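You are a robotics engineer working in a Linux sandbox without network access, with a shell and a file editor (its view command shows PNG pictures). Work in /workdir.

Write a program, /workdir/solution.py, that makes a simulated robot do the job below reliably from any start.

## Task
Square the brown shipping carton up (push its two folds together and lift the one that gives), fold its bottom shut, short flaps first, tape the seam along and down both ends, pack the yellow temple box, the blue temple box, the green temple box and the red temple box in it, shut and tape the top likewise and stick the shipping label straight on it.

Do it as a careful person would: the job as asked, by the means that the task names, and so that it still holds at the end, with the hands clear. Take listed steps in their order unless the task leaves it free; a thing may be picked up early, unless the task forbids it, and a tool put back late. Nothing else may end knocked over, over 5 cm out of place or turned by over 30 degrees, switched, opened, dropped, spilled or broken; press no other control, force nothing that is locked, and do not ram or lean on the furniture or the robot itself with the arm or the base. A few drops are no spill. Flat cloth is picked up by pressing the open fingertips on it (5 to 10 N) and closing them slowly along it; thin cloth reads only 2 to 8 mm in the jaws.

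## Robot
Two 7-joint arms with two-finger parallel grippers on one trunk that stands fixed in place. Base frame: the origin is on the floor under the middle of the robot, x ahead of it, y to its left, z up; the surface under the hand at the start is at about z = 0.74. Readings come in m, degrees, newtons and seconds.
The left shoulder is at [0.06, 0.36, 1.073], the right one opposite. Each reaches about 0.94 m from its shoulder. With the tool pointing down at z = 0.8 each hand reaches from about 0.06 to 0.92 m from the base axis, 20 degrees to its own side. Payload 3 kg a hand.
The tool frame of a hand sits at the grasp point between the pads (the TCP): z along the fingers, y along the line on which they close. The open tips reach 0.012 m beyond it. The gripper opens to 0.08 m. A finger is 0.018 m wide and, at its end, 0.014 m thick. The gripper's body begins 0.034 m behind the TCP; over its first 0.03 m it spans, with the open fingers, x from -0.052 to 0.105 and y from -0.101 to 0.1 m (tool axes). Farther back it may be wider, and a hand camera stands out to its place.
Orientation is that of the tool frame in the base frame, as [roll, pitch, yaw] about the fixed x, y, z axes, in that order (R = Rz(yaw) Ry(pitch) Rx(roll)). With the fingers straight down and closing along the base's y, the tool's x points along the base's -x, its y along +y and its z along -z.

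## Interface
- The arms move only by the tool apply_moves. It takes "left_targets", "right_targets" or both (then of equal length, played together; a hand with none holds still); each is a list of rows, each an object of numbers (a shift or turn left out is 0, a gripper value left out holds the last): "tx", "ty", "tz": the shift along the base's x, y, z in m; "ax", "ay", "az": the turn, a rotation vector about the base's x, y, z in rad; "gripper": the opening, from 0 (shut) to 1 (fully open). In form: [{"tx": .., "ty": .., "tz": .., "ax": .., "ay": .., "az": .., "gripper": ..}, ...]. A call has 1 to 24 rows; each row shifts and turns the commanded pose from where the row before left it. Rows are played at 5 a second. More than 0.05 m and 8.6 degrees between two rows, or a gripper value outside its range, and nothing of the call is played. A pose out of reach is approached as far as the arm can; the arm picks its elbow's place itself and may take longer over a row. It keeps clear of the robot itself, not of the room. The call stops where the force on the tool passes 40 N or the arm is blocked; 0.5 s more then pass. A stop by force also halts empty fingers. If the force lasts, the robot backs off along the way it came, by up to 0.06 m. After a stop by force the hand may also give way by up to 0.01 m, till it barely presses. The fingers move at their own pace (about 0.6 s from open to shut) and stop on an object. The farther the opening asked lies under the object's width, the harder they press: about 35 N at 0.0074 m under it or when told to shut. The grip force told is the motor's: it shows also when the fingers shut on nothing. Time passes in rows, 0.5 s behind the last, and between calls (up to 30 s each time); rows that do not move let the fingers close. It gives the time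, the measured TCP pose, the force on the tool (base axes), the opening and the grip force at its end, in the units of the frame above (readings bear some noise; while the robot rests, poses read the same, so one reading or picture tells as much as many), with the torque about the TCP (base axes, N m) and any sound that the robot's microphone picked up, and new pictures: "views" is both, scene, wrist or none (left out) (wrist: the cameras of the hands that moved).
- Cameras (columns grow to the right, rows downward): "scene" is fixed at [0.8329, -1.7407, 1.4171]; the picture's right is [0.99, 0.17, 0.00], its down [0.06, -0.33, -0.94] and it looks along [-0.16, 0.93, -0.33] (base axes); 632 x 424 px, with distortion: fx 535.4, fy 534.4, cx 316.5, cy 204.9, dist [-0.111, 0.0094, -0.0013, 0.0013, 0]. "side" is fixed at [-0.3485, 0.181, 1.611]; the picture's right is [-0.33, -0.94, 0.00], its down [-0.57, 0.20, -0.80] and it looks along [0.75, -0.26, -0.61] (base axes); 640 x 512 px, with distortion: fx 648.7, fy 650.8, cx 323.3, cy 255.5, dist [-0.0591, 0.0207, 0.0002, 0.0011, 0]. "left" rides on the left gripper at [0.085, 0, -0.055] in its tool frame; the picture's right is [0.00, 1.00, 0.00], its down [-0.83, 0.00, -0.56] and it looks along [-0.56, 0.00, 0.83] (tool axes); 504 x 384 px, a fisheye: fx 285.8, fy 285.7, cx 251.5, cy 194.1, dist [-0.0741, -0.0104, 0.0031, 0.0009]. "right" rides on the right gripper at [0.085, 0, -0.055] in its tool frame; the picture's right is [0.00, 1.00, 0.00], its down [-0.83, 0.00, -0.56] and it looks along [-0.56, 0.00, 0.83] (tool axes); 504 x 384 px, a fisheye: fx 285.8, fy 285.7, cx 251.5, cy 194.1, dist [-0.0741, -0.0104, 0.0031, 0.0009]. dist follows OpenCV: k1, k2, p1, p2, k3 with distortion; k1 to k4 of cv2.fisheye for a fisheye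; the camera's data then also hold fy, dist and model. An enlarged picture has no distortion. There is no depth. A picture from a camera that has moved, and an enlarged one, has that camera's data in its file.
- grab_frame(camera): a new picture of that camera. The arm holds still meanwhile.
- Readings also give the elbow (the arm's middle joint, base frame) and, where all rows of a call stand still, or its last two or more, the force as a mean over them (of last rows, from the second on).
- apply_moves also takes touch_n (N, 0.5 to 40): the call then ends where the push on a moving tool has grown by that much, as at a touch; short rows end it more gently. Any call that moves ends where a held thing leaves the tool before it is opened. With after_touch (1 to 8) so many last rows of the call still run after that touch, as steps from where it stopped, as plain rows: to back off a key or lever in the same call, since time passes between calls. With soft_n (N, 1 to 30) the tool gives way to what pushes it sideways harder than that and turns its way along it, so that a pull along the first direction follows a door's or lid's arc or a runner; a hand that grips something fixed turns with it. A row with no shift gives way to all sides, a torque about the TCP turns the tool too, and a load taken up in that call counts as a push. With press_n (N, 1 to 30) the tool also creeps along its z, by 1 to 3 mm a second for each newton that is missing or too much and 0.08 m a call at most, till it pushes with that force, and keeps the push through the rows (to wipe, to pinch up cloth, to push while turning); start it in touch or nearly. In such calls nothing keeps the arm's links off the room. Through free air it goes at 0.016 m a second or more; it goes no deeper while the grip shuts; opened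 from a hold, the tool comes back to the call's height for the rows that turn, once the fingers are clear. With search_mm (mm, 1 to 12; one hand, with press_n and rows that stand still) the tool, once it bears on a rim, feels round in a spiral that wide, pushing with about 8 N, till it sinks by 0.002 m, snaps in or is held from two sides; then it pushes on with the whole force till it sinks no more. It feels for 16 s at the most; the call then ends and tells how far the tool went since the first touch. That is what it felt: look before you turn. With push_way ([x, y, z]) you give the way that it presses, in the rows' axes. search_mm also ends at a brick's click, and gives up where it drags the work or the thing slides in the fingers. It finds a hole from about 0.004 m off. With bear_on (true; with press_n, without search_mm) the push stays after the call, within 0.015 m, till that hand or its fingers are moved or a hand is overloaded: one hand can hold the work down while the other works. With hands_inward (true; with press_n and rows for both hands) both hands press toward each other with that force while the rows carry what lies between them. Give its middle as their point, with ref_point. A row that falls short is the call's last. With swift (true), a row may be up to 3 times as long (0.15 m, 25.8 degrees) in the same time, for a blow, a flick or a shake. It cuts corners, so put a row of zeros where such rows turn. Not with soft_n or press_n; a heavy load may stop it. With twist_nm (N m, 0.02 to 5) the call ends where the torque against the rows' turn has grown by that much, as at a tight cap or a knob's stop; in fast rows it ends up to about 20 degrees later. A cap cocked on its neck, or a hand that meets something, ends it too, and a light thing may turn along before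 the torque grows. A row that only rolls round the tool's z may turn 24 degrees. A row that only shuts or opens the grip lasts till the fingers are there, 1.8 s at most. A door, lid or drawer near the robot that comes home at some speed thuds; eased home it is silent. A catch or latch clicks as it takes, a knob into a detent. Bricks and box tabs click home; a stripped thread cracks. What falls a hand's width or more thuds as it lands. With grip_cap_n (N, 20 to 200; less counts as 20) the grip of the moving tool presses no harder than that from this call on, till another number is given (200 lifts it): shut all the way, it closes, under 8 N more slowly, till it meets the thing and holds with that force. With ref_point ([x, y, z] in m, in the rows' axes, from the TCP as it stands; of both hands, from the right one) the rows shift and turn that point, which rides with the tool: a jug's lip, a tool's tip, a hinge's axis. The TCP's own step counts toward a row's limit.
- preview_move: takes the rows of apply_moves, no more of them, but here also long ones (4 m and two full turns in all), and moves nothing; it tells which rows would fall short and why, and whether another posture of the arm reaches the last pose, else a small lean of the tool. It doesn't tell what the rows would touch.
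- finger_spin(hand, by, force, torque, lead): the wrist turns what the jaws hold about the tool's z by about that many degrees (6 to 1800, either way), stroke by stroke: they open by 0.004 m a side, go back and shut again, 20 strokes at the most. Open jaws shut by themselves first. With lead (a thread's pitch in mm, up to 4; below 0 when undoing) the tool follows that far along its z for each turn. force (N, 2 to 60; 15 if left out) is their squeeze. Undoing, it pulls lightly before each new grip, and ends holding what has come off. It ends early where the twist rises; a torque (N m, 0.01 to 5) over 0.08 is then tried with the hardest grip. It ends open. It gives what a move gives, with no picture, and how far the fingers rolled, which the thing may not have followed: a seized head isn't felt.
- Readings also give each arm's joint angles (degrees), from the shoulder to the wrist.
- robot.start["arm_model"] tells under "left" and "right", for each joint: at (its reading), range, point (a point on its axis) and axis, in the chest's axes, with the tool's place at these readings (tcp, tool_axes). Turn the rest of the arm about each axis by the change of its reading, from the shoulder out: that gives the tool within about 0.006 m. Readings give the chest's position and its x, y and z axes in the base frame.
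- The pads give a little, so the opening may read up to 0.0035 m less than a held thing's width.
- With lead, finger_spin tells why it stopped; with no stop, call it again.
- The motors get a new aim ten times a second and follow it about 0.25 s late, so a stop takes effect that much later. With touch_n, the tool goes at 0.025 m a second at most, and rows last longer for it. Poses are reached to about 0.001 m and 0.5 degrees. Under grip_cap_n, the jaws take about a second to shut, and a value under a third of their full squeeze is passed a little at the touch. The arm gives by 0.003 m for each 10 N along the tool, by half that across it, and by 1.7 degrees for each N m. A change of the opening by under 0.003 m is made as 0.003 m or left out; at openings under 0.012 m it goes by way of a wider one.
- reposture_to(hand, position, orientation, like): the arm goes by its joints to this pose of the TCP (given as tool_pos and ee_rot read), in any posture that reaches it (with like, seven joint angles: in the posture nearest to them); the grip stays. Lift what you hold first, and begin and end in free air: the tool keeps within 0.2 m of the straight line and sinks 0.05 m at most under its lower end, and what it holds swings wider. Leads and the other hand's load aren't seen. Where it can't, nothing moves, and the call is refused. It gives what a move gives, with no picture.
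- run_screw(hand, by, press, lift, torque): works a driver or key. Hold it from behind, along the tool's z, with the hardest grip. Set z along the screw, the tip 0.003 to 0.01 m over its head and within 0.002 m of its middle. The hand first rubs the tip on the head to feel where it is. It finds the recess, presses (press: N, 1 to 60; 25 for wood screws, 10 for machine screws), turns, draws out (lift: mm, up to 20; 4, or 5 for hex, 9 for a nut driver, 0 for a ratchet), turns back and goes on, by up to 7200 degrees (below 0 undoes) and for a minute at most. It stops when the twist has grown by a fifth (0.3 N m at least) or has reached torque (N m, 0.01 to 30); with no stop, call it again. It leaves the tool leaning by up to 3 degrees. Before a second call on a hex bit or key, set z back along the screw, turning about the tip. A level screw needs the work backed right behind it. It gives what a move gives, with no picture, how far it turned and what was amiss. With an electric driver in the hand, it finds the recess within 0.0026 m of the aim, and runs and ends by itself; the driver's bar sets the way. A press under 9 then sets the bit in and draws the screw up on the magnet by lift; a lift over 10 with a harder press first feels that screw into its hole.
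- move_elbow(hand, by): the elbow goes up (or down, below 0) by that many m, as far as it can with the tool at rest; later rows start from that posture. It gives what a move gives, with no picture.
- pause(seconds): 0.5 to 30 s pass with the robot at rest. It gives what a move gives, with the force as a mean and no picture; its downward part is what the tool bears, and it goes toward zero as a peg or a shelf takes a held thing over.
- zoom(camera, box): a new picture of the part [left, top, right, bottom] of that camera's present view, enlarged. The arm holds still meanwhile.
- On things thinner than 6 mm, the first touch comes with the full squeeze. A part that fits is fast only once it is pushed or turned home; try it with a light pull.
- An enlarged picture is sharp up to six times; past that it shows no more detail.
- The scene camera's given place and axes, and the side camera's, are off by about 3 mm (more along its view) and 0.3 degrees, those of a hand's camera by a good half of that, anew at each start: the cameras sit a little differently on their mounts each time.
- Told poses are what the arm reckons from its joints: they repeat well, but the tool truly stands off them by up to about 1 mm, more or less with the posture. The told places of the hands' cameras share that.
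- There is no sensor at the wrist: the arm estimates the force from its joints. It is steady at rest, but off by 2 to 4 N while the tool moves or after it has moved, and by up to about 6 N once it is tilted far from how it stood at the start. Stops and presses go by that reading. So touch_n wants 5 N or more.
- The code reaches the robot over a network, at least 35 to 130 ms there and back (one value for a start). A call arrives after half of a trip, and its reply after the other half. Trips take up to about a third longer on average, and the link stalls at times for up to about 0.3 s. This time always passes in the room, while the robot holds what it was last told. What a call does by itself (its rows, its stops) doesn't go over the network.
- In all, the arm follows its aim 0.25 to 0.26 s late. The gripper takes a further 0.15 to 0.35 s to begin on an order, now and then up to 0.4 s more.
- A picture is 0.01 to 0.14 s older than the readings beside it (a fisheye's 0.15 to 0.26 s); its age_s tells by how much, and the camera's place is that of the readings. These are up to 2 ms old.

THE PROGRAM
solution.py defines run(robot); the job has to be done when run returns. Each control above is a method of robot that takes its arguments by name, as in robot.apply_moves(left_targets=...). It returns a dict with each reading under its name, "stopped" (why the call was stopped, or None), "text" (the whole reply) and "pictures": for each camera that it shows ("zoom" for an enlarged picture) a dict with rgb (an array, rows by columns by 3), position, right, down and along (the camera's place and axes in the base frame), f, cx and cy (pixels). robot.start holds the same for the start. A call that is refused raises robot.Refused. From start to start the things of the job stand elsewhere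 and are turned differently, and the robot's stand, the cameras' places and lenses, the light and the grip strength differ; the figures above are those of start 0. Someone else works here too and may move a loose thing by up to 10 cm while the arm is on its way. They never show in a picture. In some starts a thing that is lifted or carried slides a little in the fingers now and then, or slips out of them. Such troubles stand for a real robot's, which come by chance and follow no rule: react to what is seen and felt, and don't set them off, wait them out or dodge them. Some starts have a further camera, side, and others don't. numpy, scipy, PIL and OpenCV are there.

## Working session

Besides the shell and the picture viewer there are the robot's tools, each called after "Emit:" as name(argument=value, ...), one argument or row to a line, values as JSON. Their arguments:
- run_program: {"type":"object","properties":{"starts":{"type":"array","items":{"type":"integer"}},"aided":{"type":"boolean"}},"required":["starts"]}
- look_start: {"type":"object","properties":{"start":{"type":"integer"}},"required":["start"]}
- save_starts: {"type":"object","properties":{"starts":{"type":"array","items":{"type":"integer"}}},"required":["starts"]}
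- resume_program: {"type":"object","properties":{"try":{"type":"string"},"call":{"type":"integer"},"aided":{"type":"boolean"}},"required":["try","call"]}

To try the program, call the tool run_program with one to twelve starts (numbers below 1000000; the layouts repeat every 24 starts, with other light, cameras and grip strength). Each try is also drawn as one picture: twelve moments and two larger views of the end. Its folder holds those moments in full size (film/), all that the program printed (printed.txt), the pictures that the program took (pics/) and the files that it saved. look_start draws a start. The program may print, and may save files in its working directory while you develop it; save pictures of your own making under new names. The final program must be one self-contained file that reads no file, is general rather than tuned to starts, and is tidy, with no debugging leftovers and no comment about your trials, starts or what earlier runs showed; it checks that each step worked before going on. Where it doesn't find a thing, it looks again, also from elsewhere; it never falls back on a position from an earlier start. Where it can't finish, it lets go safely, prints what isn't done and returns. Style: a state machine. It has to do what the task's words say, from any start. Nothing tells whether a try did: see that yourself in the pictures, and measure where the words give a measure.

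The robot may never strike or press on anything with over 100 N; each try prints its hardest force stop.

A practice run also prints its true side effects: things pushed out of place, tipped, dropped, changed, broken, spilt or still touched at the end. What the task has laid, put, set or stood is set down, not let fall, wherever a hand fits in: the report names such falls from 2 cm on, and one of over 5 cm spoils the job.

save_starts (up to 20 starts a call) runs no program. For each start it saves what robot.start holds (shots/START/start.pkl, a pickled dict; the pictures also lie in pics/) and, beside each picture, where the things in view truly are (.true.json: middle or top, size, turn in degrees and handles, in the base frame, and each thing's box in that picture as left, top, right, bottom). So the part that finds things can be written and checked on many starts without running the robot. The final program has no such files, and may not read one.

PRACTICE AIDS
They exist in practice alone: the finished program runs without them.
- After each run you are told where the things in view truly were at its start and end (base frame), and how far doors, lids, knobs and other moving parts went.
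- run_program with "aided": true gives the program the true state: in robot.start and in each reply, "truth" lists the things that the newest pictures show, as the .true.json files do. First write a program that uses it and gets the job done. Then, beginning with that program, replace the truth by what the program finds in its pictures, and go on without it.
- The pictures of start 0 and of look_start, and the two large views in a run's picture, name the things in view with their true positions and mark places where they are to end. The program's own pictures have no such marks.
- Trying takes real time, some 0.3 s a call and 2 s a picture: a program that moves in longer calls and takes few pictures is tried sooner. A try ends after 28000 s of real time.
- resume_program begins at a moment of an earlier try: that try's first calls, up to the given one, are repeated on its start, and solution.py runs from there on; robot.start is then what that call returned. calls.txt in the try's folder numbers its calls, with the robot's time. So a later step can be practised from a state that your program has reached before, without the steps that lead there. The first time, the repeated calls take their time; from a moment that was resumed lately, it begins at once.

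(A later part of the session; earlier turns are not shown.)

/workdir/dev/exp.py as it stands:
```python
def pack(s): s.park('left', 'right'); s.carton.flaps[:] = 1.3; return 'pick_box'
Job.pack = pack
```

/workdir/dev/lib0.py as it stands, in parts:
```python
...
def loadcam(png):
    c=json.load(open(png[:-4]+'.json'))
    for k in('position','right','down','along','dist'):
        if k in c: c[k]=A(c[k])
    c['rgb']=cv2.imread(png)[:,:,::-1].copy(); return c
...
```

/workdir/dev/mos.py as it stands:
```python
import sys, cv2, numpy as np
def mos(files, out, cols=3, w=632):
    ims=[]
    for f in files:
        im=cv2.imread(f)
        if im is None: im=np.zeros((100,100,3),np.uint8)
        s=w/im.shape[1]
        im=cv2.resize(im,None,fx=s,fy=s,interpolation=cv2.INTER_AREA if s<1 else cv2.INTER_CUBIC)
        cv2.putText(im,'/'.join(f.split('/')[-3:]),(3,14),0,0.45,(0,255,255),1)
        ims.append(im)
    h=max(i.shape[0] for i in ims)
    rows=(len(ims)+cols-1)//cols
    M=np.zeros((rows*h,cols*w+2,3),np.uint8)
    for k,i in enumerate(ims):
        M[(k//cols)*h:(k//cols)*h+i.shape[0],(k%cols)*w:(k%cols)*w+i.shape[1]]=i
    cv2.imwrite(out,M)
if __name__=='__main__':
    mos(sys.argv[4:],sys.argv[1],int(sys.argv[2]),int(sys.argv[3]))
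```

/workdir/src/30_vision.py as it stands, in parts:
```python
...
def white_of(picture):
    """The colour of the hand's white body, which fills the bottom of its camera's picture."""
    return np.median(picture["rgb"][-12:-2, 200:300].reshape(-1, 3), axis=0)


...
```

Emit:
resume_program(
  try="056_start4",
  call=170,
  aided=true,
)

```text
start 4: the program ran to its end; ended at 546 s after 85 calls; force stops 0; side effects: ship red is still touched; green temple box was let fall 4 cm into its place; picture: runs/060_start4/film.png
truly, at the start (base frame, m): brown shipping carton middle [0.63, -0.195, 0.742], turned -51.0 degrees; yellow temple box middle [0.438, -0.14, 0.757], turned 46.0 degrees; brown shipping carton inside top [0.595, -0.223, 0.828], turned -51.0 degrees; blue temple box middle [0.366, -0.04, 0.757], turned 153.0 degrees; green temple box middle [0.527, -0.033, 0.757], turned 39.0 degrees; red temple box middle [0.476, 0.018, 0.757], turned -125.0 degrees; shipping label middle [0.616, 0.08, 0.815], turned -42.0 degrees; brown shipping carton front bottom flap middle [0.556, -0.254, 0.742], turned to 0.0 degrees (shut 90.0, open 0.0); brown shipping carton left bottom flap middle [0.538, -0.224, 0.749], turned to 0.0 degrees (shut 90.0, open 0.0); brown shipping carton back bottom flap middle [0.663, -0.386, 0.752], turned to 0.0 degrees (shut 90.0, open 0.0); brown shipping carton right bottom flap middle [0.688, -0.411, 0.745], turned to -0.0 degrees (shut 90.0, open 0.0); label feeder middle [0.633, 0.099, 0.777], turned -42.0 degrees; brown shipping carton left wall middle [0.608, -0.168, 0.749], turned to 2.0 degrees (shut 90.0, open 0.0); brown shipping carton back wall middle [0.736, -0.328, 0.752], turned to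 178.0 degrees (shut 90.0, open 0.0); brown shipping carton right wall middle [0.758, -0.355, 0.745], turned to 2.0 degrees (shut 90.0, open 0.0); brown shipping carton left top flap middle [0.678, -0.111, 0.749], turned to 0.0 degrees (shut 90.0, open 0.0)
truly, at the end (base frame, m): brown shipping carton middle [0.746, -0.288, 0.792], turned -81.0 degrees; yellow temple box middle [0.671, -0.235, 0.764], turned 9.0 degrees; blue temple box middle [0.694, -0.397, 0.764], turned 10.0 degrees; green temple box middle [0.681, -0.289, 0.765], turned 8.0 degrees; red temple box middle [0.717, -0.296, 1.079], turned -171.0 degrees; shipping label middle [0.616, 0.08, 0.815], turned -42.0 degrees; brown shipping carton front top flap middle [0.747, -0.288, 0.886], turned to -1.4 degrees (shut 90.0, open 0.0); brown shipping carton right top flap middle [0.68, -0.425, 0.882], turned to -1.4 degrees (shut 90.0, open 0.0); brown shipping carton left top flap middle [0.642, -0.183, 0.882], turned to -1.0 degrees (shut 90.0, open 0.0); brown shipping carton back top flap middle [0.577, -0.32, 0.886], turned to 1.0 degrees (shut 90.0, open 0.0); brown shipping carton right wall middle [0.679, -0.425, 0.792], turned to 87.8 degrees (shut 90.0, open 0.0); brown shipping carton left wall middle [0.642, -0.184, 0.792], turned to 87.8 degrees (shut 90.0, open 0.0); brown shipping carton back wall middle [0.576, -0.32, 0.793], turned to 92.2 degrees (shut 90.0, open 0.0); carton leaflet middle [0.88, -0.097, 0.888], turned -47.0 degrees; brown shipping carton front bottom flap middle [0.704, -0.294, 0.742], turned to 89.9 degrees (shut 90.0, open 0.0); brown shipping carton left bottom flap middle [0.65, -0.226, 0.746], turned to 89.7 degrees (shut 90.0, open 0.0)
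truly, parts that move: brown shipping carton front bottom flap turns from 90 (shut) to 0 (open) degrees: 0 at the start, 0 to 90.2 on the way, 89.9 at the end; brown shipping carton left bottom flap turns from 90 (shut) to 0 (open) degrees: 0 at the start, 0 to 89.9 on the way, 89.7 at the end; brown shipping carton back bottom flap turns from 90 (shut) to 0 (open) degrees: 0 at the start, 0 to 90 on the way, 90 at the end; brown shipping carton right bottom flap turns from 90 (shut) to 0 (open) degrees: -0 at the start, -0 to 89.9 on the way, 89.7 at the end; brown shipping carton left wall turns from 90 (shut) to 0 (open) degrees: 2 at the start, 2 to 87.8 on the way, 87.8 at the end; brown shipping carton back wall turns from 90 (shut) to 0 (open) degrees: 178 at the start, 92.2 to 178 on the way, 92.2 at the end; brown shipping carton right wall turns from 90 (shut) to 0 (open) degrees: 2 at the start, 2 to 87.8 on the way, 87.8 at the end; brown shipping carton left top flap turns from 90 (shut) to 0 (open) degrees: 0 at the start, -1 to 0 on the way, -1 at the end
170 pack t=361 real=0
172 pick_box t=366 real=3
  174 boxes y[-0 0]-0 b[1 -1]-1 r[1 0]1
  176 boxes y[0 -1]-0 b[-1 -1]-0
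180 place_box t=382 real=22
  183 held c[1 -0 12] tilt6 s0.89 w42 true[0 -0 12]
  183 see d[2 0] y-80.9 sh92 fl[1 1 1 1] s0.71 err[1 -2] -0.1 Kb90 Fb90 Lb90 Lw88 
  197 see d[-17 0] y-81.9 sh92 fl[1 1 1 1] s0.57 err[-2 -0] -0.1 Kb90 Fb90 Lw88 Rb90 
  197 inside y[-92 -43] | true y[-67 20 24]1
197 pick_box t=418 real=61
  199 boxes b[0 -1]-0 g[1 1]1 r[0 1]1
  201 boxes b[-1 -2]-0 r[2 0]1
205 place_box t=439 real=80
  208 held c[2 -0 13] tilt6 s0.76 w42 true[2 -1 13]
  208 see d[-0 1] y-81.7 sh92 fl[1 1 1 1] s0.64 err[-1 -2] -0.3 Kb90 Fb90 Lb90 Lw88 Rb90 
  222 see d[2 1] y-81.4 sh92 fl[1 1 1 1] s0.62 err[-1 -2] -0.6 Kb90 Fb90 Lb90 Lw88 Rb90 
  222 inside y[-92 -44] b[71 110] | true y[-67 20 24]0 b[96 16 24]0
222 pick_box t=476 real=126
  224 boxes g[1 -0]0 r[1 0]0
  226 boxes g[0 -0]0 r[1 -0]-0
230 place_box t=494 real=140
  233 held c[-1 0 12] tilt6 s0.77 w42 true[-1 0 11]
  233 see d[0 0] y-81.7 sh92 fl[1 1 1 1] s0.64 err[-1 -2] -0.3 Kb90 Fb90 Lb90 Lw88 Rb90 
  244 see d[1 2] y-81.4 sh92 fl[1 1 1 1] s0.64 err[-1 -2] 0.4 Kb90 Fb90 Lb90 Lw88 
  244 inside y[-92 -43] b[71 110] g[-32 2] | true y[-68 19 24]0 b[95 17 24]1 g[-13 21 25]-1
244 pick_box t=524 real=172
  246 boxes r[1 -0]1
  248 boxes r[0 -0]1
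252 place_box t=540 real=185
  255 held c[1 0 11] tilt7 s0.18 w42 true[2 -0 11]
255 TROUBLE the red box sits badly in the jaws ['place_box:1388', 'hb:1556', 'see_held_box:1368', 'require:674']
  255  Kb90 Fb90 Lb90 Lw88  l[-613 -273 400] F[1 2 -2] w80 e1 r[-1 61 349] F[-0 2 -1] w42 e2
```

```bash
cd /workdir/runs/060_start4; python3 /workdir/dev/mos.py /workdir/dev/m.png 4 400 $(ls pics/*right*.png | tail -1) fit_255* $(ls pics/*right*.png | tail -4 | head -1) $(ls fit_244* | head -1); python3 - <<'EOF'
exec(open("/workdir/dev/vt.py").read())
f=sorted(glob.glob('/workdir/runs/060_start4/pics/*right.png'))[-1]; c=loadcam(f); w=white_of(loadcam('/workdir/shots/4/pics/000_right.png'))
for u,v in((250,125),(185,200),(320,200),(250,70),(160,120)):
    l=np.log((c['rgb'][v-2:v+3,u-2:u+3].reshape(-1,3).mean(0)+4)/(w+4)); print((u,v),c['rgb'][v,u],round(np.degrees(np.arctan2(l[1]-l[2],l[0]-l[1]))),round(np.hypot(l[0]-l[1],l[1]-l[2]),2))
EOF
```

```text
(250, 125) [127  53  54] 2 0.74
(185, 200) [105  36  33] 6 0.93
(320, 200) [100  35  32] 6 0.88
(250, 70) [27 19 12] 60 0.47
(160, 120) [41 29 20] 55 0.42
```

View /workdir/dev/m.png

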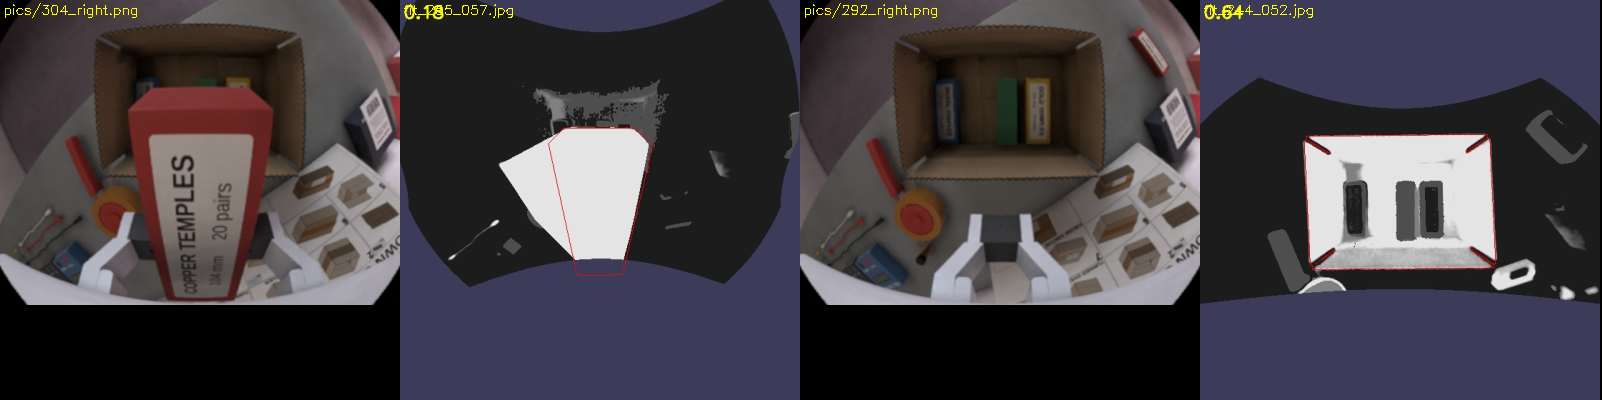

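```bash
cd /workdir; ls; wc -l src/*; cat build.sh; cat src/10_geometry.py src/20_models.py
```

```text
__pycache__
build.sh
dev
pics
runs
shots
solution.py
src
start0
  131 src/10_geometry.py
  150 src/20_models.py
  272 src/30_vision.py
  105 src/40_arms.py
  296 src/50_job.py
  202 src/60_tape.py
  278 src/70_pack.py
 1434 total
#!/bin/bash
# build.sh [resume_try call] ; env STOP, START ; FINAL=1 for the clean file
cd /workdir; cat src/[1-9]*.py > solution.py
if [ -z "$FINAL" ]; then
  cat dev/tail.py >> solution.py
  R=""; if [ -n "$1" ]; then R=$(ls /workdir/runs/$1*/st_$(printf %03d $2)_*.pkl | tail -1); fi
  echo "RESUME='$R'; STOP='$STOP'; START='$START'" >> solution.py; echo "resume=$R"
  [ -f dev/exp.py ] && cat dev/exp.py >> solution.py
fi
python3 -m py_compile solution.py && wc -l solution.py
"""Erect, tape, pack, seal and label a shipping carton with two arms.

The job is a state machine (class Job). Everything is found with the hand cameras, by fitting
the outlines of simple solid models to the colours in the pictures. Units: m, degrees, N.
"""
import functools
import itertools

import cv2
import numpy as np
from scipy.spatial.transform import Rotation

TABLE_Z = 0.74
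SHOULDER = {"left": np.array([0.06, 0.36, 1.073]), "right": np.array([0.06, -0.36, 1.073])}
OTHER = {"left": "right", "right": "left"}


class Trouble(Exception):
    """A step did not go as it should."""


# ---------------------------------------------------------------- geometry

X, Y, Z = EYE = np.eye(3)


def vec(*values):
    return np.array(values, float)


def unit(v):
    return v / np.linalg.norm(v)


def sin(degrees):
    return np.sin(np.radians(degrees))


def cos(degrees):
    return np.cos(np.radians(degrees))


def bearing(v):
    return np.degrees(np.arctan2(v[1], v[0]))


def wrap(angle, period=360):
    return (angle + period / 2) % period - period / 2


def rot(axis, degrees):
    k = np.array([[0, -axis[2], axis[1]], [axis[2], 0, -axis[0]], [-axis[1], axis[0], 0]])
    return EYE + sin(degrees) * k + (1 - cos(degrees)) * k @ k


def aim(yaw, pitch=0, roll=0):
    """Tool axes: fingers down, leaning by pitch toward yaw and by roll to the left of it.
    The hand camera is on the side away from yaw."""
    return rot(Z, yaw) @ rot(Y, -pitch) @ rot(X, roll) @ np.diag([-1.0, 1.0, -1.0])


class Pose:
    """A place and an orientation. Called with local coordinates, it gives the parent's."""

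    def __init__(self, p=(0, 0, 0), R=EYE):
        self.p, self.R = np.array(p, float), R

    def __call__(self, *point):
        return np.asarray(point if len(point) == 3 else point[0], float) @ self.R.T + self.p

    def __matmul__(self, inner):
        return Pose(self(inner.p), self.R @ inner.R)

    def local(self, points):
        return (np.asarray(points) - self.p) @ self.R

    def inverse(self):
        return Pose(-self.p @ self.R, self.R.T)

    def at(self, x, y, z, R=EYE, point=(0, 0, 0)):
        """The pose with the local axes R whose own `point` lies at the local place x, y, z."""
        return self @ Pose(vec(x, y, z) - R @ point, R)

    def moved(self, shift):
        return Pose(self.p + shift, self.R)

    @property
    def yaw(self):
        return bearing(self.R[:, 0])


def on_table(x, y, yaw, height=0.0):
    return Pose((x, y, TABLE_Z + height), rot(Z, yaw))


def turn_between(a, b):
    return Rotation.from_matrix(b.R @ a.R.T).as_rotvec()


def between(a, b, share):
    return Pose(a.p + share * (b.p - a.p), Rotation.from_rotvec(share * turn_between(a, b)).as_matrix() @ a.R)


CORNERS = np.array(list(itertools.product((0, 1), repeat=3)))


class Block:
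    """A cuboid from low to high in the axes of a pose."""

    def __init__(self, pose, low, high):
        self.pose, self.low, self.high = pose, np.array(low, float), np.array(high, float)

    def corners(self):
        return self.pose(self.low + CORNERS * (self.high - self.low))

    def distance(self, points):
        """Signed distance of the nearest of the points; below 0 is inside."""
        p = self.pose.local(points)
        d = np.maximum(self.low - p, p - self.high)
        return (np.linalg.norm(np.maximum(d, 0), axis=1) + np.minimum(d.max(axis=1), 0)).min()

    def skin(self, spacing=0.012):
        counts = np.ceil((self.high - self.low) / spacing).astype(int) + 1
        grid = np.array(list(itertools.product(*[np.linspace(0, 1, n) for n in counts])))
        return self.pose(self.low + grid[((grid == 0) | (grid == 1)).any(axis=1)] * (self.high - self.low))


def cylinder(pose, x, y, radius, half):
    return pose([(x + radius * cos(a), y + radius * sin(a), z) for a in range(0, 360, 15) for z in (-half, half)])


# ---------------------------------------------------------------- models

TIP = vec(0, 0, 0.012)             # the end of the fingers, in tool axes
HEEL = vec(0.009, 0, 0.012)        # its edge on the camera's side
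TOE = vec(-0.009, 0, 0.012)        # its other edge
FINGER = 0.0135                    # a fingertip's thickness
CAMERA = vec(0.085, 0, -0.055)
STROKE = 0.08


def hand_blocks(pose, opening):
    blocks = [Block(pose, (-0.03, -0.101, -0.107), (0.03, 0.101, -0.035)),
              Block(pose, (-0.052, -0.03, -0.081), (-0.03, 0.03, -0.044)),
              Block(pose, (0.03, -0.015, -0.083), (0.112, 0.015, -0.048)),
              Block(pose, (-0.045, -0.045, -0.26), (0.045, 0.045, -0.107))]
    for side in (pose, pose.at(0, 0, 0, rot(Z, 180))):
        blocks += [Block(side, (-0.009, opening / 2, -0.012), (0.009, opening / 2 + FINGER, 0.012)),
                   Block(side, (-0.009, opening / 2, -0.035), (0.009, opening / 2 + 0.026, -0.012))]
    return blocks


@functools.cache
def hand_skin(opening):
    return np.vstack([block.skin() for block in hand_blocks(Pose(), opening)])


def slack(hand, pose):
    """How much farther the arm could stretch toward this pose of its tool."""
    flange = pose(0, 0, -0.207) - SHOULDER[hand]
    along = flange @ pose.R[:, 2]
    return 0.70 - np.hypot(along, np.sqrt(max(flange @ flange - along ** 2, 0)) - 0.088)


def wrist_spin(pose):
    """How far the right hand, fingers down, is turned from the middle of its wrist's range."""
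    return wrap(bearing(-pose.R[:, 0]) - bearing(pose.p - SHOULDER["right"]) - 45)


def within_reach(hand, pose, margin=0.015):
    """The pose, drawn toward the shoulder as far as the arm needs it."""
    return pose.moved(unit((SHOULDER[hand] - pose.p) * (1, 1, 0)) * max(margin - slack(hand, pose), 0))


def looking_at(target, distance, R):
    """The tool pose with the axes R whose camera has the target amid its free view."""
    return Pose(target - R @ (CAMERA + distance * vec(-sin(20), 0, cos(20))), R)


def clearance(points, obstacles):
    return min(block.distance(points) for block in obstacles)


# The carton's axes: x along the seam to the right, y away from the robot, z up.
LONG, SHORT = 0.240, 0.170         # inside
WALL, FLAP, BOARD = 0.101, 0.086, 0.0035
INSET = 0.004                      # the short flaps' creases lie this far inside the long ones'
AXIS = 0.075                       # the carton is turned over about an axis this far from its bottom


def tube(pose, shear=90, upper=(0, 0, 0, 0), lower=(0, 0, 0, 0)):
    """The carton's boards around a pose in the middle of its walls. The flaps' angles count
    inward from straight and are listed for the near, right, far and left wall."""
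    a, b = X * LONG / 2, vec(cos(shear), sin(shear), 0) * SHORT / 2
    ring = [-a - b, a - b, a + b, -a + b]
    boards = []
    for i in range(4):
        start, side = ring[i], ring[(i + 1) % 4] - ring[i]
        wall = pose.at(*start, rot(Z, bearing(side)))
        length, half = np.linalg.norm(side), WALL / 2 - INSET * (i % 2)
        boards.append(Block(wall, (0, -BOARD, -half), (length, 0, half)))
        for sign, fold in ((1, upper[i]), (-1, lower[i])):
            crease = wall.at(0, -BOARD / 2, sign * half, rot(X, 90 - sign * (90 + fold)))
            boards.append(Block(crease, (0.002, -BOARD / 2, 0), (length - 0.002, BOARD / 2, FLAP)))
    return boards


def lying_carton(pose, shear):
    """The carton on its long wall, whose middle is the pose, with the bottom flaps to the robot."""
    return tube(pose.at(SHORT / 2 * cos(shear), 0, BOARD + SHORT / 2 * sin(shear), rot(X, 90)), shear)


class Carton:
    """The standing carton: on its top flaps with the bottom up, or upright on its shut bottom."""

    def __init__(self, pose, upright, shear=90, flaps=(0, 0, 0, 0)):
        self.pose, self.upright, self.shear, self.flaps = pose, upright, shear, np.array(flaps, float)
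        self.waist = WALL / 2 + (BOARD if upright else FLAP)
        self.crease = self.waist + WALL / 2
        self.top = self.crease + BOARD / 2

    def boards(self):
        return tube(self.pose.at(0, 0, self.waist), self.shear, self.flaps, [90 * self.upright] * 4)


BOX = vec(0.116, 0.042, 0.034)
BOX_POSTURES = (BOX, BOX[[0, 2, 1]])
PACKING_PITCH = -7                 # leaning so, the hand fits the carton and its wrist clears the flaps
PACKING_ORDER = ("yellow", "blue", "green", "red")


def box_block(pose, size=BOX):
    return Block(pose, size * (-0.5, -0.5, 0), size * (0.5, 0.5, 1))


def box_grip(block, end=0, offset=0.002, pitch=PACKING_PITCH):
    return block.pose.at(0, 0, 0, rot(Z, end)).at(offset, 0, block.high[2] - 0.006, aim(0, pitch))


# The tape gun's axes: x along the handle toward the head, z up as it lies; from the handle's middle.
GUN_HEIGHT = 0.029
ROLLER, ROLLER_RADIUS = vec(0.235, -0.0325, 0), 0.012
GUN_MIDDLE = vec(0.094, 0.018, 0)
GUN_PIVOT = vec(0.16, 0.03, 0)     # it turns about this point when its handle is pushed sideways
GUN_GRIP = Pose((0.045, 0, 0.004), aim(180, -29))    # here the handle's end bears on the hand's body
ROLLER_BITE = 0.0033               # pressed this far, the arm's give bears on the roller with about 6 N
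END, TAIL = LONG / 2 + BOARD, 0.051    # the seam's ends, and how far the tape runs down there


def gun_shapes(pose):
    return [Block(pose, (-0.06, -0.011, -0.016), (0.065, 0.011, 0.016)).corners(),
            cylinder(pose, 0.130, 0.027, 0.0535, 0.024)]


def gun_red_shapes(pose):
    """The rounded handle and the face of the roll's hub."""
    rounding = [(0.0619 + 0.0077 * cos(t), side * (0.0032 + 0.0077 * cos(t)), 0.0051 + 0.0077 * sin(t))
                for t in (0, 30, 60, 90) for side in (-1, 1)]
    return [pose(rounding + [(-0.06, y, z) for _, y, z in rounding]),
            cylinder(pose.at(0, 0, 0.0229), 0.1315, 0.0268, 0.0364, 0)]


def gun_blocks(pose):
    return [Block(pose, (-0.06, -0.011, -0.03), (0.08, 0.011, 0.016)),
            Block(pose, (0.075, -0.045, -0.03), (0.25, 0.081, 0.028))]


LABEL = vec(0.114, 0.076, 0.0)
FEEDER_TOP = 0.075


def feeder_blocks(label):
    """The feeder and the label on it. The label's x runs along it, away from the free end."""
    return [Block(label, (-0.035, -0.06, -FEEDER_TOP), (0.085, 0.06, 0.002)),
            Block(label, -LABEL / 2 - Z * 0.004, LABEL / 2 + Z * 0.002)]


def corners_of(blocks):
    return [block.corners() for block in blocks]
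```

```bash
cd /workdir; cat src/30_vision.py src/40_arms.py
```

```text
# ---------------------------------------------------------------- vision

FINGER_ROW, BODY_ROW = 252, 360    # the hand's own fingers and its body show below these rows

# A colour is a range of hues and a saturation, in logarithmic chroma against the robot's white.
COLOURS = {"brown": (36, 70, 0.40), "yellow": (71, 100, 0.90), "green": (130, 175, 0.62),
           "blue": (195, 240, 0.58), "red": (-2, 22, 0.85), "orange": (22, 74, 1.02)}


def white_of(picture):
    """The colour of the hand's white body, which fills the bottom of its camera's picture."""
    return np.median(picture["rgb"][-12:-2, 200:300].reshape(-1, 3), axis=0)


class Shot:
    """A picture of a hand camera, with the solids that may hide things in it."""

    def __init__(self, picture, white, hiding=(), last_row=FINGER_ROW):
        self.picture, self.white, self.hiding, self.last_row = picture, white, list(hiding), last_row
        self.pose = Pose(picture["position"], np.column_stack([picture[k] for k in ("right", "down", "along")]))

    def colours_at(self, points):
        """The picture at a grid of points in space, and where it shows them."""
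        cam, c = self.picture, self.pose.local(points)
        radius = np.hypot(c[..., 0], c[..., 1]) + 1e-12
        angle = np.arctan2(radius, c[..., 2])
        scale = angle * np.polyval([*cam["dist"][::-1], 1], angle ** 2) / radius
        u = (cam["cx"] + cam["f"] * scale * c[..., 0]).astype(np.float32)
        v = (cam["cy"] + cam["fy"] * scale * c[..., 1]).astype(np.float32)
        rgb = cv2.GaussianBlur(cam["rgb"].astype(np.float32), (0, 0), 0.7)
        shown = ((u > 1) & (u < rgb.shape[1] - 2) & (v > 1) & (v < self.last_row)
                 & (np.hypot(u - cam["cx"], v - cam["cy"]) < 0.505 * rgb.shape[1]))
        return cv2.remap(rgb, u, v, cv2.INTER_LINEAR), shown


class Patch:
    """Part of a shot, resampled at a grid of points in space."""

    def __init__(self, shot, points):
        self.points = points
        rgb, self.shown = shot.colours_at(points)
        level = np.log((rgb + 4) / (shot.white + 4))
        self.warm, self.yellowish = level[..., 0] - level[..., 1], level[..., 1] - level[..., 2]
        self.hue = np.degrees(np.arctan2(self.yellowish, self.warm))
        self.saturation = np.hypot(self.warm, self.yellowish)
        self.light = (rgb / shot.white).max(axis=-1)

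    def evidence(self, colour):
        """From 1 where the colour shows to -1 where it does not; 0 where that can't be told."""
        low, high, full = COLOURS[colour]
        fits = np.abs(wrap(self.hue - (low + high) / 2)) < (high - low) / 2
        weight = np.clip(4 * self.saturation / full - 2, -1, 1)
        weight = np.where(fits, weight * (self.saturation < 1.8 * full), np.where(weight < 0, -1.0, -0.5))
        return (weight * np.clip(self.light / 0.08 - 1, 0, 1) * self.shown).astype(np.float32)

    def blobs(self, mask):
        """The pixels of each connected part of a mask, largest first."""
        mask = cv2.morphologyEx(mask.astype(np.uint8), cv2.MORPH_OPEN, np.ones((2, 2), np.uint8))
        count, labels, stats, _ = cv2.connectedComponentsWithStats(mask)
        return [labels == i for i in sorted(range(1, count), key=lambda i: -stats[i, cv2.CC_STAT_AREA])[:8]]


class Plan(Patch):
    """A shot laid onto a level plane around a place."""
    CELL = 0.002

    def __init__(self, shot, middle, half):
        steps = np.arange(-half, half, self.CELL)
        x, y = np.meshgrid(steps, steps)
        super().__init__(shot, middle + np.dstack([x, y, 0 * x]))

    def rectangles(self, mask):
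        """For each blob: its middle, its long side's bearing, its length and its width."""
        for blob in self.blobs(mask):
            middle, size, angle = cv2.minAreaRect(self.points[blob][:, :2].astype(np.float32))
            yield np.array(middle), angle + 90 * (size[1] > size[0]), max(size), min(size)


class View(Patch):
    """A shot as a pinhole camera would take it that is aimed at a ball in space."""
    SIZE = 560

    def __init__(self, shot, middle, radius, rim=0.0):
        along = unit(middle - shot.pose.p)
        right = unit(np.cross(shot.pose.R[:, 1], along))
        self.pose = Pose(shot.pose.p, np.column_stack([right, np.cross(along, right), along]))
        self.focal = self.SIZE / 2 / np.tan(np.arcsin(min(radius / np.linalg.norm(middle - shot.pose.p), 0.85)))
        self.enlarged = self.focal / shot.picture["f"]
        self.zoom = shot.picture["f"] / np.linalg.norm(middle - shot.pose.p)      # camera pixels in a metre
        self.blur = max(1.5, rim * self.zoom)      # an outline can't be told within so many of them
        steps = (np.arange(self.SIZE) - self.SIZE / 2) / self.focal
        x, y = np.meshgrid(steps, steps)
        super().__init__(shot, self.pose(np.dstack([x, y, 1 + 0 * x])))
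        self.shown &= self.outline(shot.hiding) == 0

    def outline(self, shapes):
        """The mask of convex shapes, each given by its points."""
        mask = np.zeros((self.SIZE, self.SIZE), np.uint8)
        for points in shapes:
            c = self.pose.local(points)
            if c[:, 2].max() > 0.02:
                pixels = c[:, :2] / np.maximum(c[:, 2:], 0.02) * self.focal + self.SIZE / 2
                cv2.fillConvexPoly(mask, cv2.convexHull(np.round(pixels * 16).astype(np.int32)), 1, shift=4)
        return mask

    def filled(self, weight, shapes):
        """Evidence with the white sticker inside a thing's coloured rim counted as the thing."""
        inside = self.outline(shapes) > 0
        parts = [b for b in self.blobs(weight > 0.3) if (b & inside).sum() > 0.4 * b.sum()]
        if not parts:
            return weight
        core = hull_of(parts)
        paper = np.percentile(self.light[core], 95)
        white = cv2.morphologyEx(((self.light > 0.8 * paper) & (self.saturation < 0.2)).astype(np.uint8),
                                 cv2.MORPH_CLOSE, self.brush(2))
        stickers = [b for b in self.blobs(white) if (b & core).sum() > 0.35 * b.sum() and (b & inside).sum() > 0.97 * b.sum()]
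        whole = hull_of(parts + [cv2.dilate(b.astype(np.uint8), self.brush(0.003 * self.zoom)) > 0 for b in stickers])
        return np.where((cv2.erode(whole.astype(np.uint8), self.brush(0.5)) > 0) & self.shown, np.float32(1), weight)

    def brush(self, radius):
        """A disc with a radius in the camera's own pixels."""
        return cv2.getStructuringElement(cv2.MORPH_ELLIPSE, (2 * int(radius * self.enlarged + 0.5) + 1,) * 2)


def hull_of(masks):
    hull = np.zeros(masks[0].shape, np.uint8)
    cv2.fillConvexPoly(hull, cv2.convexHull(cv2.findNonZero(np.any(masks, axis=0).astype(np.uint8))), 1)
    return hull > 0


def fit(sights, model, guess, spread, pull=0.0, rounds=22):
    """The numbers for which the model's outline covers the most evidence in the sights, which are
    pairs of a view and its evidence; `pull` holds each number to its guess. It also gives how well
    the two sides of the outline agree with the evidence, from -1 to 1."""
    guess, spread = np.array(guess, float), np.array(spread, float)

    def gain(step):
        shapes, total = model(guess + step * spread), 0.0
        for view, weight in sights:
            mask = view.outline(shapes)
            total += cv2.mean(weight, mask)[0] * cv2.countNonZero(mask)
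        return total - np.sum(pull * step ** 2)

    random = np.random.default_rng(0)
    n = len(guess)
    mean, cov, best = np.zeros(n), np.eye(n), (gain(np.zeros(n)), np.zeros(n))
    for _ in range(rounds + 2 * n):
        steps = random.multivariate_normal(mean, cov, 16 + 4 * n)
        gains = np.array([gain(step) for step in steps])
        elite = steps[np.argsort(-gains)[:len(steps) // 4]]
        cov = 0.5 * cov + 0.5 * (elite - mean).T @ (elite - mean) / len(elite)
        mean = elite.mean(axis=0)
        best = max(best, (gains.max(), elite[0]), key=lambda pair: pair[0])
    numbers = guess + best[1] * spread
    return numbers, agreement(sights, model(numbers))


def agreement(sights, shapes):
    """The lesser of how well a band inside and one outside the outline's blur fit the evidence."""
    inner, outer, pixels = [], [], 0
    for view, weight in sights:
        mask, near, far = view.outline(shapes), view.brush(view.blur), view.brush(view.blur + 3)
        inner.append(weight[(cv2.erode(mask, near) > cv2.erode(mask, far)) & view.shown])
        outer.append(-weight[(cv2.dilate(mask, near) < cv2.dilate(mask, far)) & view.shown])
        pixels += min(len(inner[-1]), len(outer[-1])) / view.enlarged ** 2
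    return min(np.concatenate(inner).mean(), np.concatenate(outer).mean()) if pixels > 150 else -1.0


def carton_sights(shots, middle, radius):
    views = [View(shot, middle, radius, BOARD) for shot in shots]      # the board's cut edges are dark
    return [(view, view.evidence("brown")) for view in views]


def find_flat_carton(shot, near):
    plan = Plan(shot, vec(*near[:2], TABLE_Z + 0.006), 0.6)
    for middle, angle, length, width in plan.rectangles(plan.evidence("brown") > 0.3):
        if length > 0.3 and width > 0.18:
            yaw = bearing(middle) - 45 + wrap(angle - bearing(middle) + 45, 180)
            guess = on_table(*middle, yaw)
            sights = carton_sights([shot], guess.p, 0.3)
            found, score = fit(sights, lambda q: corners_of(lying_carton(on_table(*q), 2)),
                               (*guess(-SHORT / 2, 0, 0)[:2], yaw), (0.02, 0.02, 5))
            if score > 0.45:
                return on_table(*found)
    return None


def find_table(shot, carton):
    """A pose on the table's front edge, before the flat carton, with x along the edge."""
    plan = Plan(shot, carton(0.085, -0.1, 0), 0.4)
    place = carton.local(plan.points)
    plain = plan.shown & (plan.saturation < 0.25) & (plan.light > 0.15)
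    tint = cv2.GaussianBlur(plan.warm - plan.yellowish, (0, 0), 1.5)
    beside = plain & (np.abs(place[..., 1]) < 0.05) & (np.abs(np.abs(place[..., 0] - 0.085) - 0.23) < 0.02)
    if not beside.any():
        return None
    weight = np.where(np.abs(tint - np.median(tint[beside])) < 0.08, 1, -1)
    use = plain & (np.abs(place[..., 0] - 0.085) < 0.33) & (place[..., 1] < 0.05)
    points, weight, best = plan.points[use] - carton.p, weight[use], (0, 0, 0)
    for yaw in carton.yaw + np.arange(-25, 25, 0.5):
        depth = points @ rot(Z, yaw)[:, 1]
        order = np.argsort(-depth)
        total = np.cumsum(weight[order])
        best = max(best, (total.max(), yaw, depth[order[total.argmax()]]))
    count, yaw, depth = best
    return on_table(*carton.p[:2], yaw).at(0, depth, 0) if count > 1500 and depth < -0.05 else None


def find_label(shot, near, reach, height, yaw):
    """The white label at a height over the table, with its x within 90 degrees of yaw."""
    plan = Plan(shot, vec(*near[:2], TABLE_Z + height), reach)
    for level in (0.8, 0.68, 0.92, 0.56):
        white = ((plan.light > level) & (plan.saturation < 0.18) & plan.shown).astype(np.uint8)
        for middle, angle, length, width in plan.rectangles(cv2.morphologyEx(white, cv2.MORPH_CLOSE, np.ones((3, 3)))):
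            if abs(length - LABEL[0]) > 0.02 or not -0.012 < width - LABEL[1] < 0.03:
                continue
            guess = on_table(*middle, yaw + wrap(angle - yaw, 180), height)
            view = View(shot, guess.p, 0.11)
            weight = np.clip((view.light - level) / 0.12, -1, 1)
            weight = (np.where(view.saturation < 0.2, weight, -1) * view.shown).astype(np.float32)
            weight[view.outline([guess((CORNERS - 0.5) * LABEL * 0.85)]) > 0] = 1
            found, score = fit([(view, weight)], lambda q: [on_table(*q, height)((CORNERS - 0.5) * LABEL)],
                               (*middle, guess.yaw), (0.006, 0.006, 4), rounds=14)
            if score > 0.45:
                return on_table(*found, height)
    return None


def find_box(shot, colour, near, reach, postures=BOX_POSTURES):
    """The box of this colour on the table, as a block, on whichever face it rests."""
    plan, results = Plan(shot, vec(*near[:2], TABLE_Z + 0.025), reach), []
    for middle, angle, length, width in plan.rectangles(plan.evidence(colour) > 0.3):
        if not (0.05 < length < 0.22 and 0.02 < width < 0.12):
            continue
        guess = on_table(*middle, angle)
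        view = View(shot, guess(0, 0, 0.02), 0.12)
        sights = [(view, view.filled(view.evidence(colour), [box_block(guess, BOX + 0.02).corners()]))]
        for size in postures:
            found, score = fit(sights, lambda q: [box_block(on_table(*q), size).corners()],
                               (*middle, angle), (0.012, 0.012, 12), rounds=12)
            block = box_block(on_table(*found), size)
            if score > 0.55 and view.shown[view.outline([block.corners()]) > 0].mean() > 0.85:
                results.append((score + 0.04 * (size is BOX) - 0.5 * np.linalg.norm(middle - near[:2]), block))
    return max(results, key=lambda result: result[0])[1] if results else None


def gun_sights(shot, gun):
    view = View(shot, gun(0.07, 0, 0), 0.18)
    return [(view, np.maximum(view.evidence("red"), view.evidence("orange")))]


def find_gun(shot, near, reach):
    plan = Plan(shot, vec(*near[:2], TABLE_Z + 0.04), reach)
    mask = np.maximum(plan.evidence("red"), plan.evidence("orange")) > 0.3
    for blob in plan.blobs(cv2.dilate(mask.astype(np.uint8), np.ones((7, 7), np.uint8))):
        blob &= mask
        orange, red = blob & (plan.hue > 45), blob & (plan.hue < 22)
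        if min(orange.sum(), red.sum()) * plan.CELL ** 2 < 0.001:
            continue
        roll = plan.points[orange].mean(axis=0)
        away = plan.points[red] - roll
        handle = away[np.linalg.norm(away, axis=1) > 0.08]
        if len(handle) < 50:
            continue
        guess = on_table(*roll[:2], bearing(-handle.mean(axis=0)) - 12, GUN_HEIGHT).at(-0.13, -0.027, 0)
        found, score = fit(gun_sights(shot, guess), lambda q: gun_shapes(on_table(*q, GUN_HEIGHT)),
                           (*guess.p[:2], guess.yaw), (0.015, 0.015, 6))
        if score > 0.4:
            return on_table(*found, GUN_HEIGHT)
    return None


# ---------------------------------------------------------------- the arms

class Arms:
    """The robot's controls, by poses instead of rows."""

    def __init__(self, robot):
        self.robot, self.now, self.sounds = robot, dict(robot.start), ""
        self.target = {hand: self.pose(hand) for hand in SHOULDER}
        self.white = {hand: white_of(robot.start["pictures"][hand]) for hand in SHOULDER}

    def call(self, control, **arguments):
        try:
            reply = getattr(self.robot, control)(**arguments)
        except self.robot.Refused as refusal:
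            raise Trouble(f"the robot refused {control}: {refusal}") from None
        self.now.update(reply)
        self.sounds += f" {reply.get('heard') or ''}"
        return reply

    def pose(self, hand):
        R = Rotation.from_euler("xyz", self.now[hand + "_ee_rot"], degrees=True).as_matrix()
        return Pose(self.now[hand + "_tool_pos"], R)

    def force(self, hand):
        return np.array(self.now[hand + "_ft_force"])

    def opening(self, hand):
        return self.now[hand + "_width"]

    def joints(self, hand):
        return self.now[hand + "_joint angles"]

    def holds_board(self, hand):
        return 0.0015 < self.opening(hand) < 0.009

    def listen(self):
        """What the microphone picked up since it was last asked."""
        sounds, self.sounds = self.sounds, ""
        return sounds

    def move(self, step=0.04, turn=7.0, rest=0, jaws=None, left=None, right=None, **options):
        """Lead the hands through their poses, both in step, by at most `step` and `turn` a row.
        `jaws` gives openings to take on the way. True if a touch that was asked for ended it."""
        paths = {hand: path if isinstance(path, list) else [path]
                 for hand, path in (("left", left), ("right", right)) if path is not None}
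        rows, at = {hand: [] for hand in paths}, dict(self.target)
        for i in range(max(map(len, paths.values()))):
            goals = {hand: path[min(i, len(path) - 1)] for hand, path in paths.items()}
            legs = {hand: np.r_[goal.p - at[hand].p, turn_between(at[hand], goal)] for hand, goal in goals.items()}
            count = int(max(max(np.linalg.norm(leg[:3]) / step, np.degrees(np.linalg.norm(leg[3:])) / turn)
                            for leg in legs.values()) * 0.9999) + 1
            for hand, leg in legs.items():
                row = dict(zip(("tx", "ty", "tz", "ax", "ay", "az"), map(float, leg / count)))
                rows[hand] += [dict(row) for _ in range(count)]
            at.update(goals)
        for hand in paths:
            rows[hand] += [{"tx": 0.0} for _ in range(rest)]
            if jaws and hand in jaws:
                rows[hand][0]["gripper"] = float(np.clip(jaws[hand] / STROKE, 0, 1))
        total = len(next(iter(rows.values())))
        for first in range(0, total, 24):
            reply = self.call("apply_moves", **{f"{h}_targets": rows[h][first:first + 24] for h in rows}, **options)
            short = [line for line in reply["text"].splitlines() if "out of reach" in line]
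            if reply["stopped"] or short:
                self.settle(*paths)
                if "touch_n" in options and not short and "changed" in reply["stopped"]:
                    return True
                raise Trouble(reply["stopped"] or short[0])
        self.target = at
        return False

    def settle(self, *hands):
        """Go on from where the hands truly are."""
        self.target.update({hand: self.pose(hand) for hand in hands})

    def fly(self, **arguments):
        """A move that ends in free air."""
        self.move(**arguments)
        self.settle(*[hand for hand in SHOULDER if arguments.get(hand) is not None
                      and np.linalg.norm(self.pose(hand).p - self.target[hand].p) > 0.003])

    def grip(self, **openings):
        """Set the jaws, and wait till they are there."""
        self.call("apply_moves", **{f"{hand}_targets": [{"gripper": float(np.clip(opening / STROKE, 0, 1))}]
                                    for hand, opening in openings.items()})

    def reposture(self, hand, pose, like):
        angles = Rotation.from_matrix(pose.R).as_euler("xyz", degrees=True)
        reply = self.call("reposture_to", hand=hand, position=pose.p.tolist(), orientation=angles.tolist(),
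                          like=[float(angle) for angle in like])
        self.settle(hand)
        if reply["stopped"]:
            raise Trouble(reply["stopped"])
        self.target[hand] = pose

    def shot(self, hand, last_row=FINGER_ROW):
        picture = self.call("grab_frame", camera=hand)["pictures"][hand]
        other = self.pose(OTHER[hand])
        hiding = [Block(b.pose, b.low - 0.008, b.high + 0.008).corners()
                  for b in hand_blocks(other, self.opening(OTHER[hand]))]
        joints = (other(0, 0, -0.2), np.array(self.now[OTHER[hand] + "_elbow"]))
        hiding.append(np.vstack([joint + (CORNERS - 0.5) * 0.17 for joint in joints]))
        return Shot(picture, self.white[hand], hiding, last_row)
```

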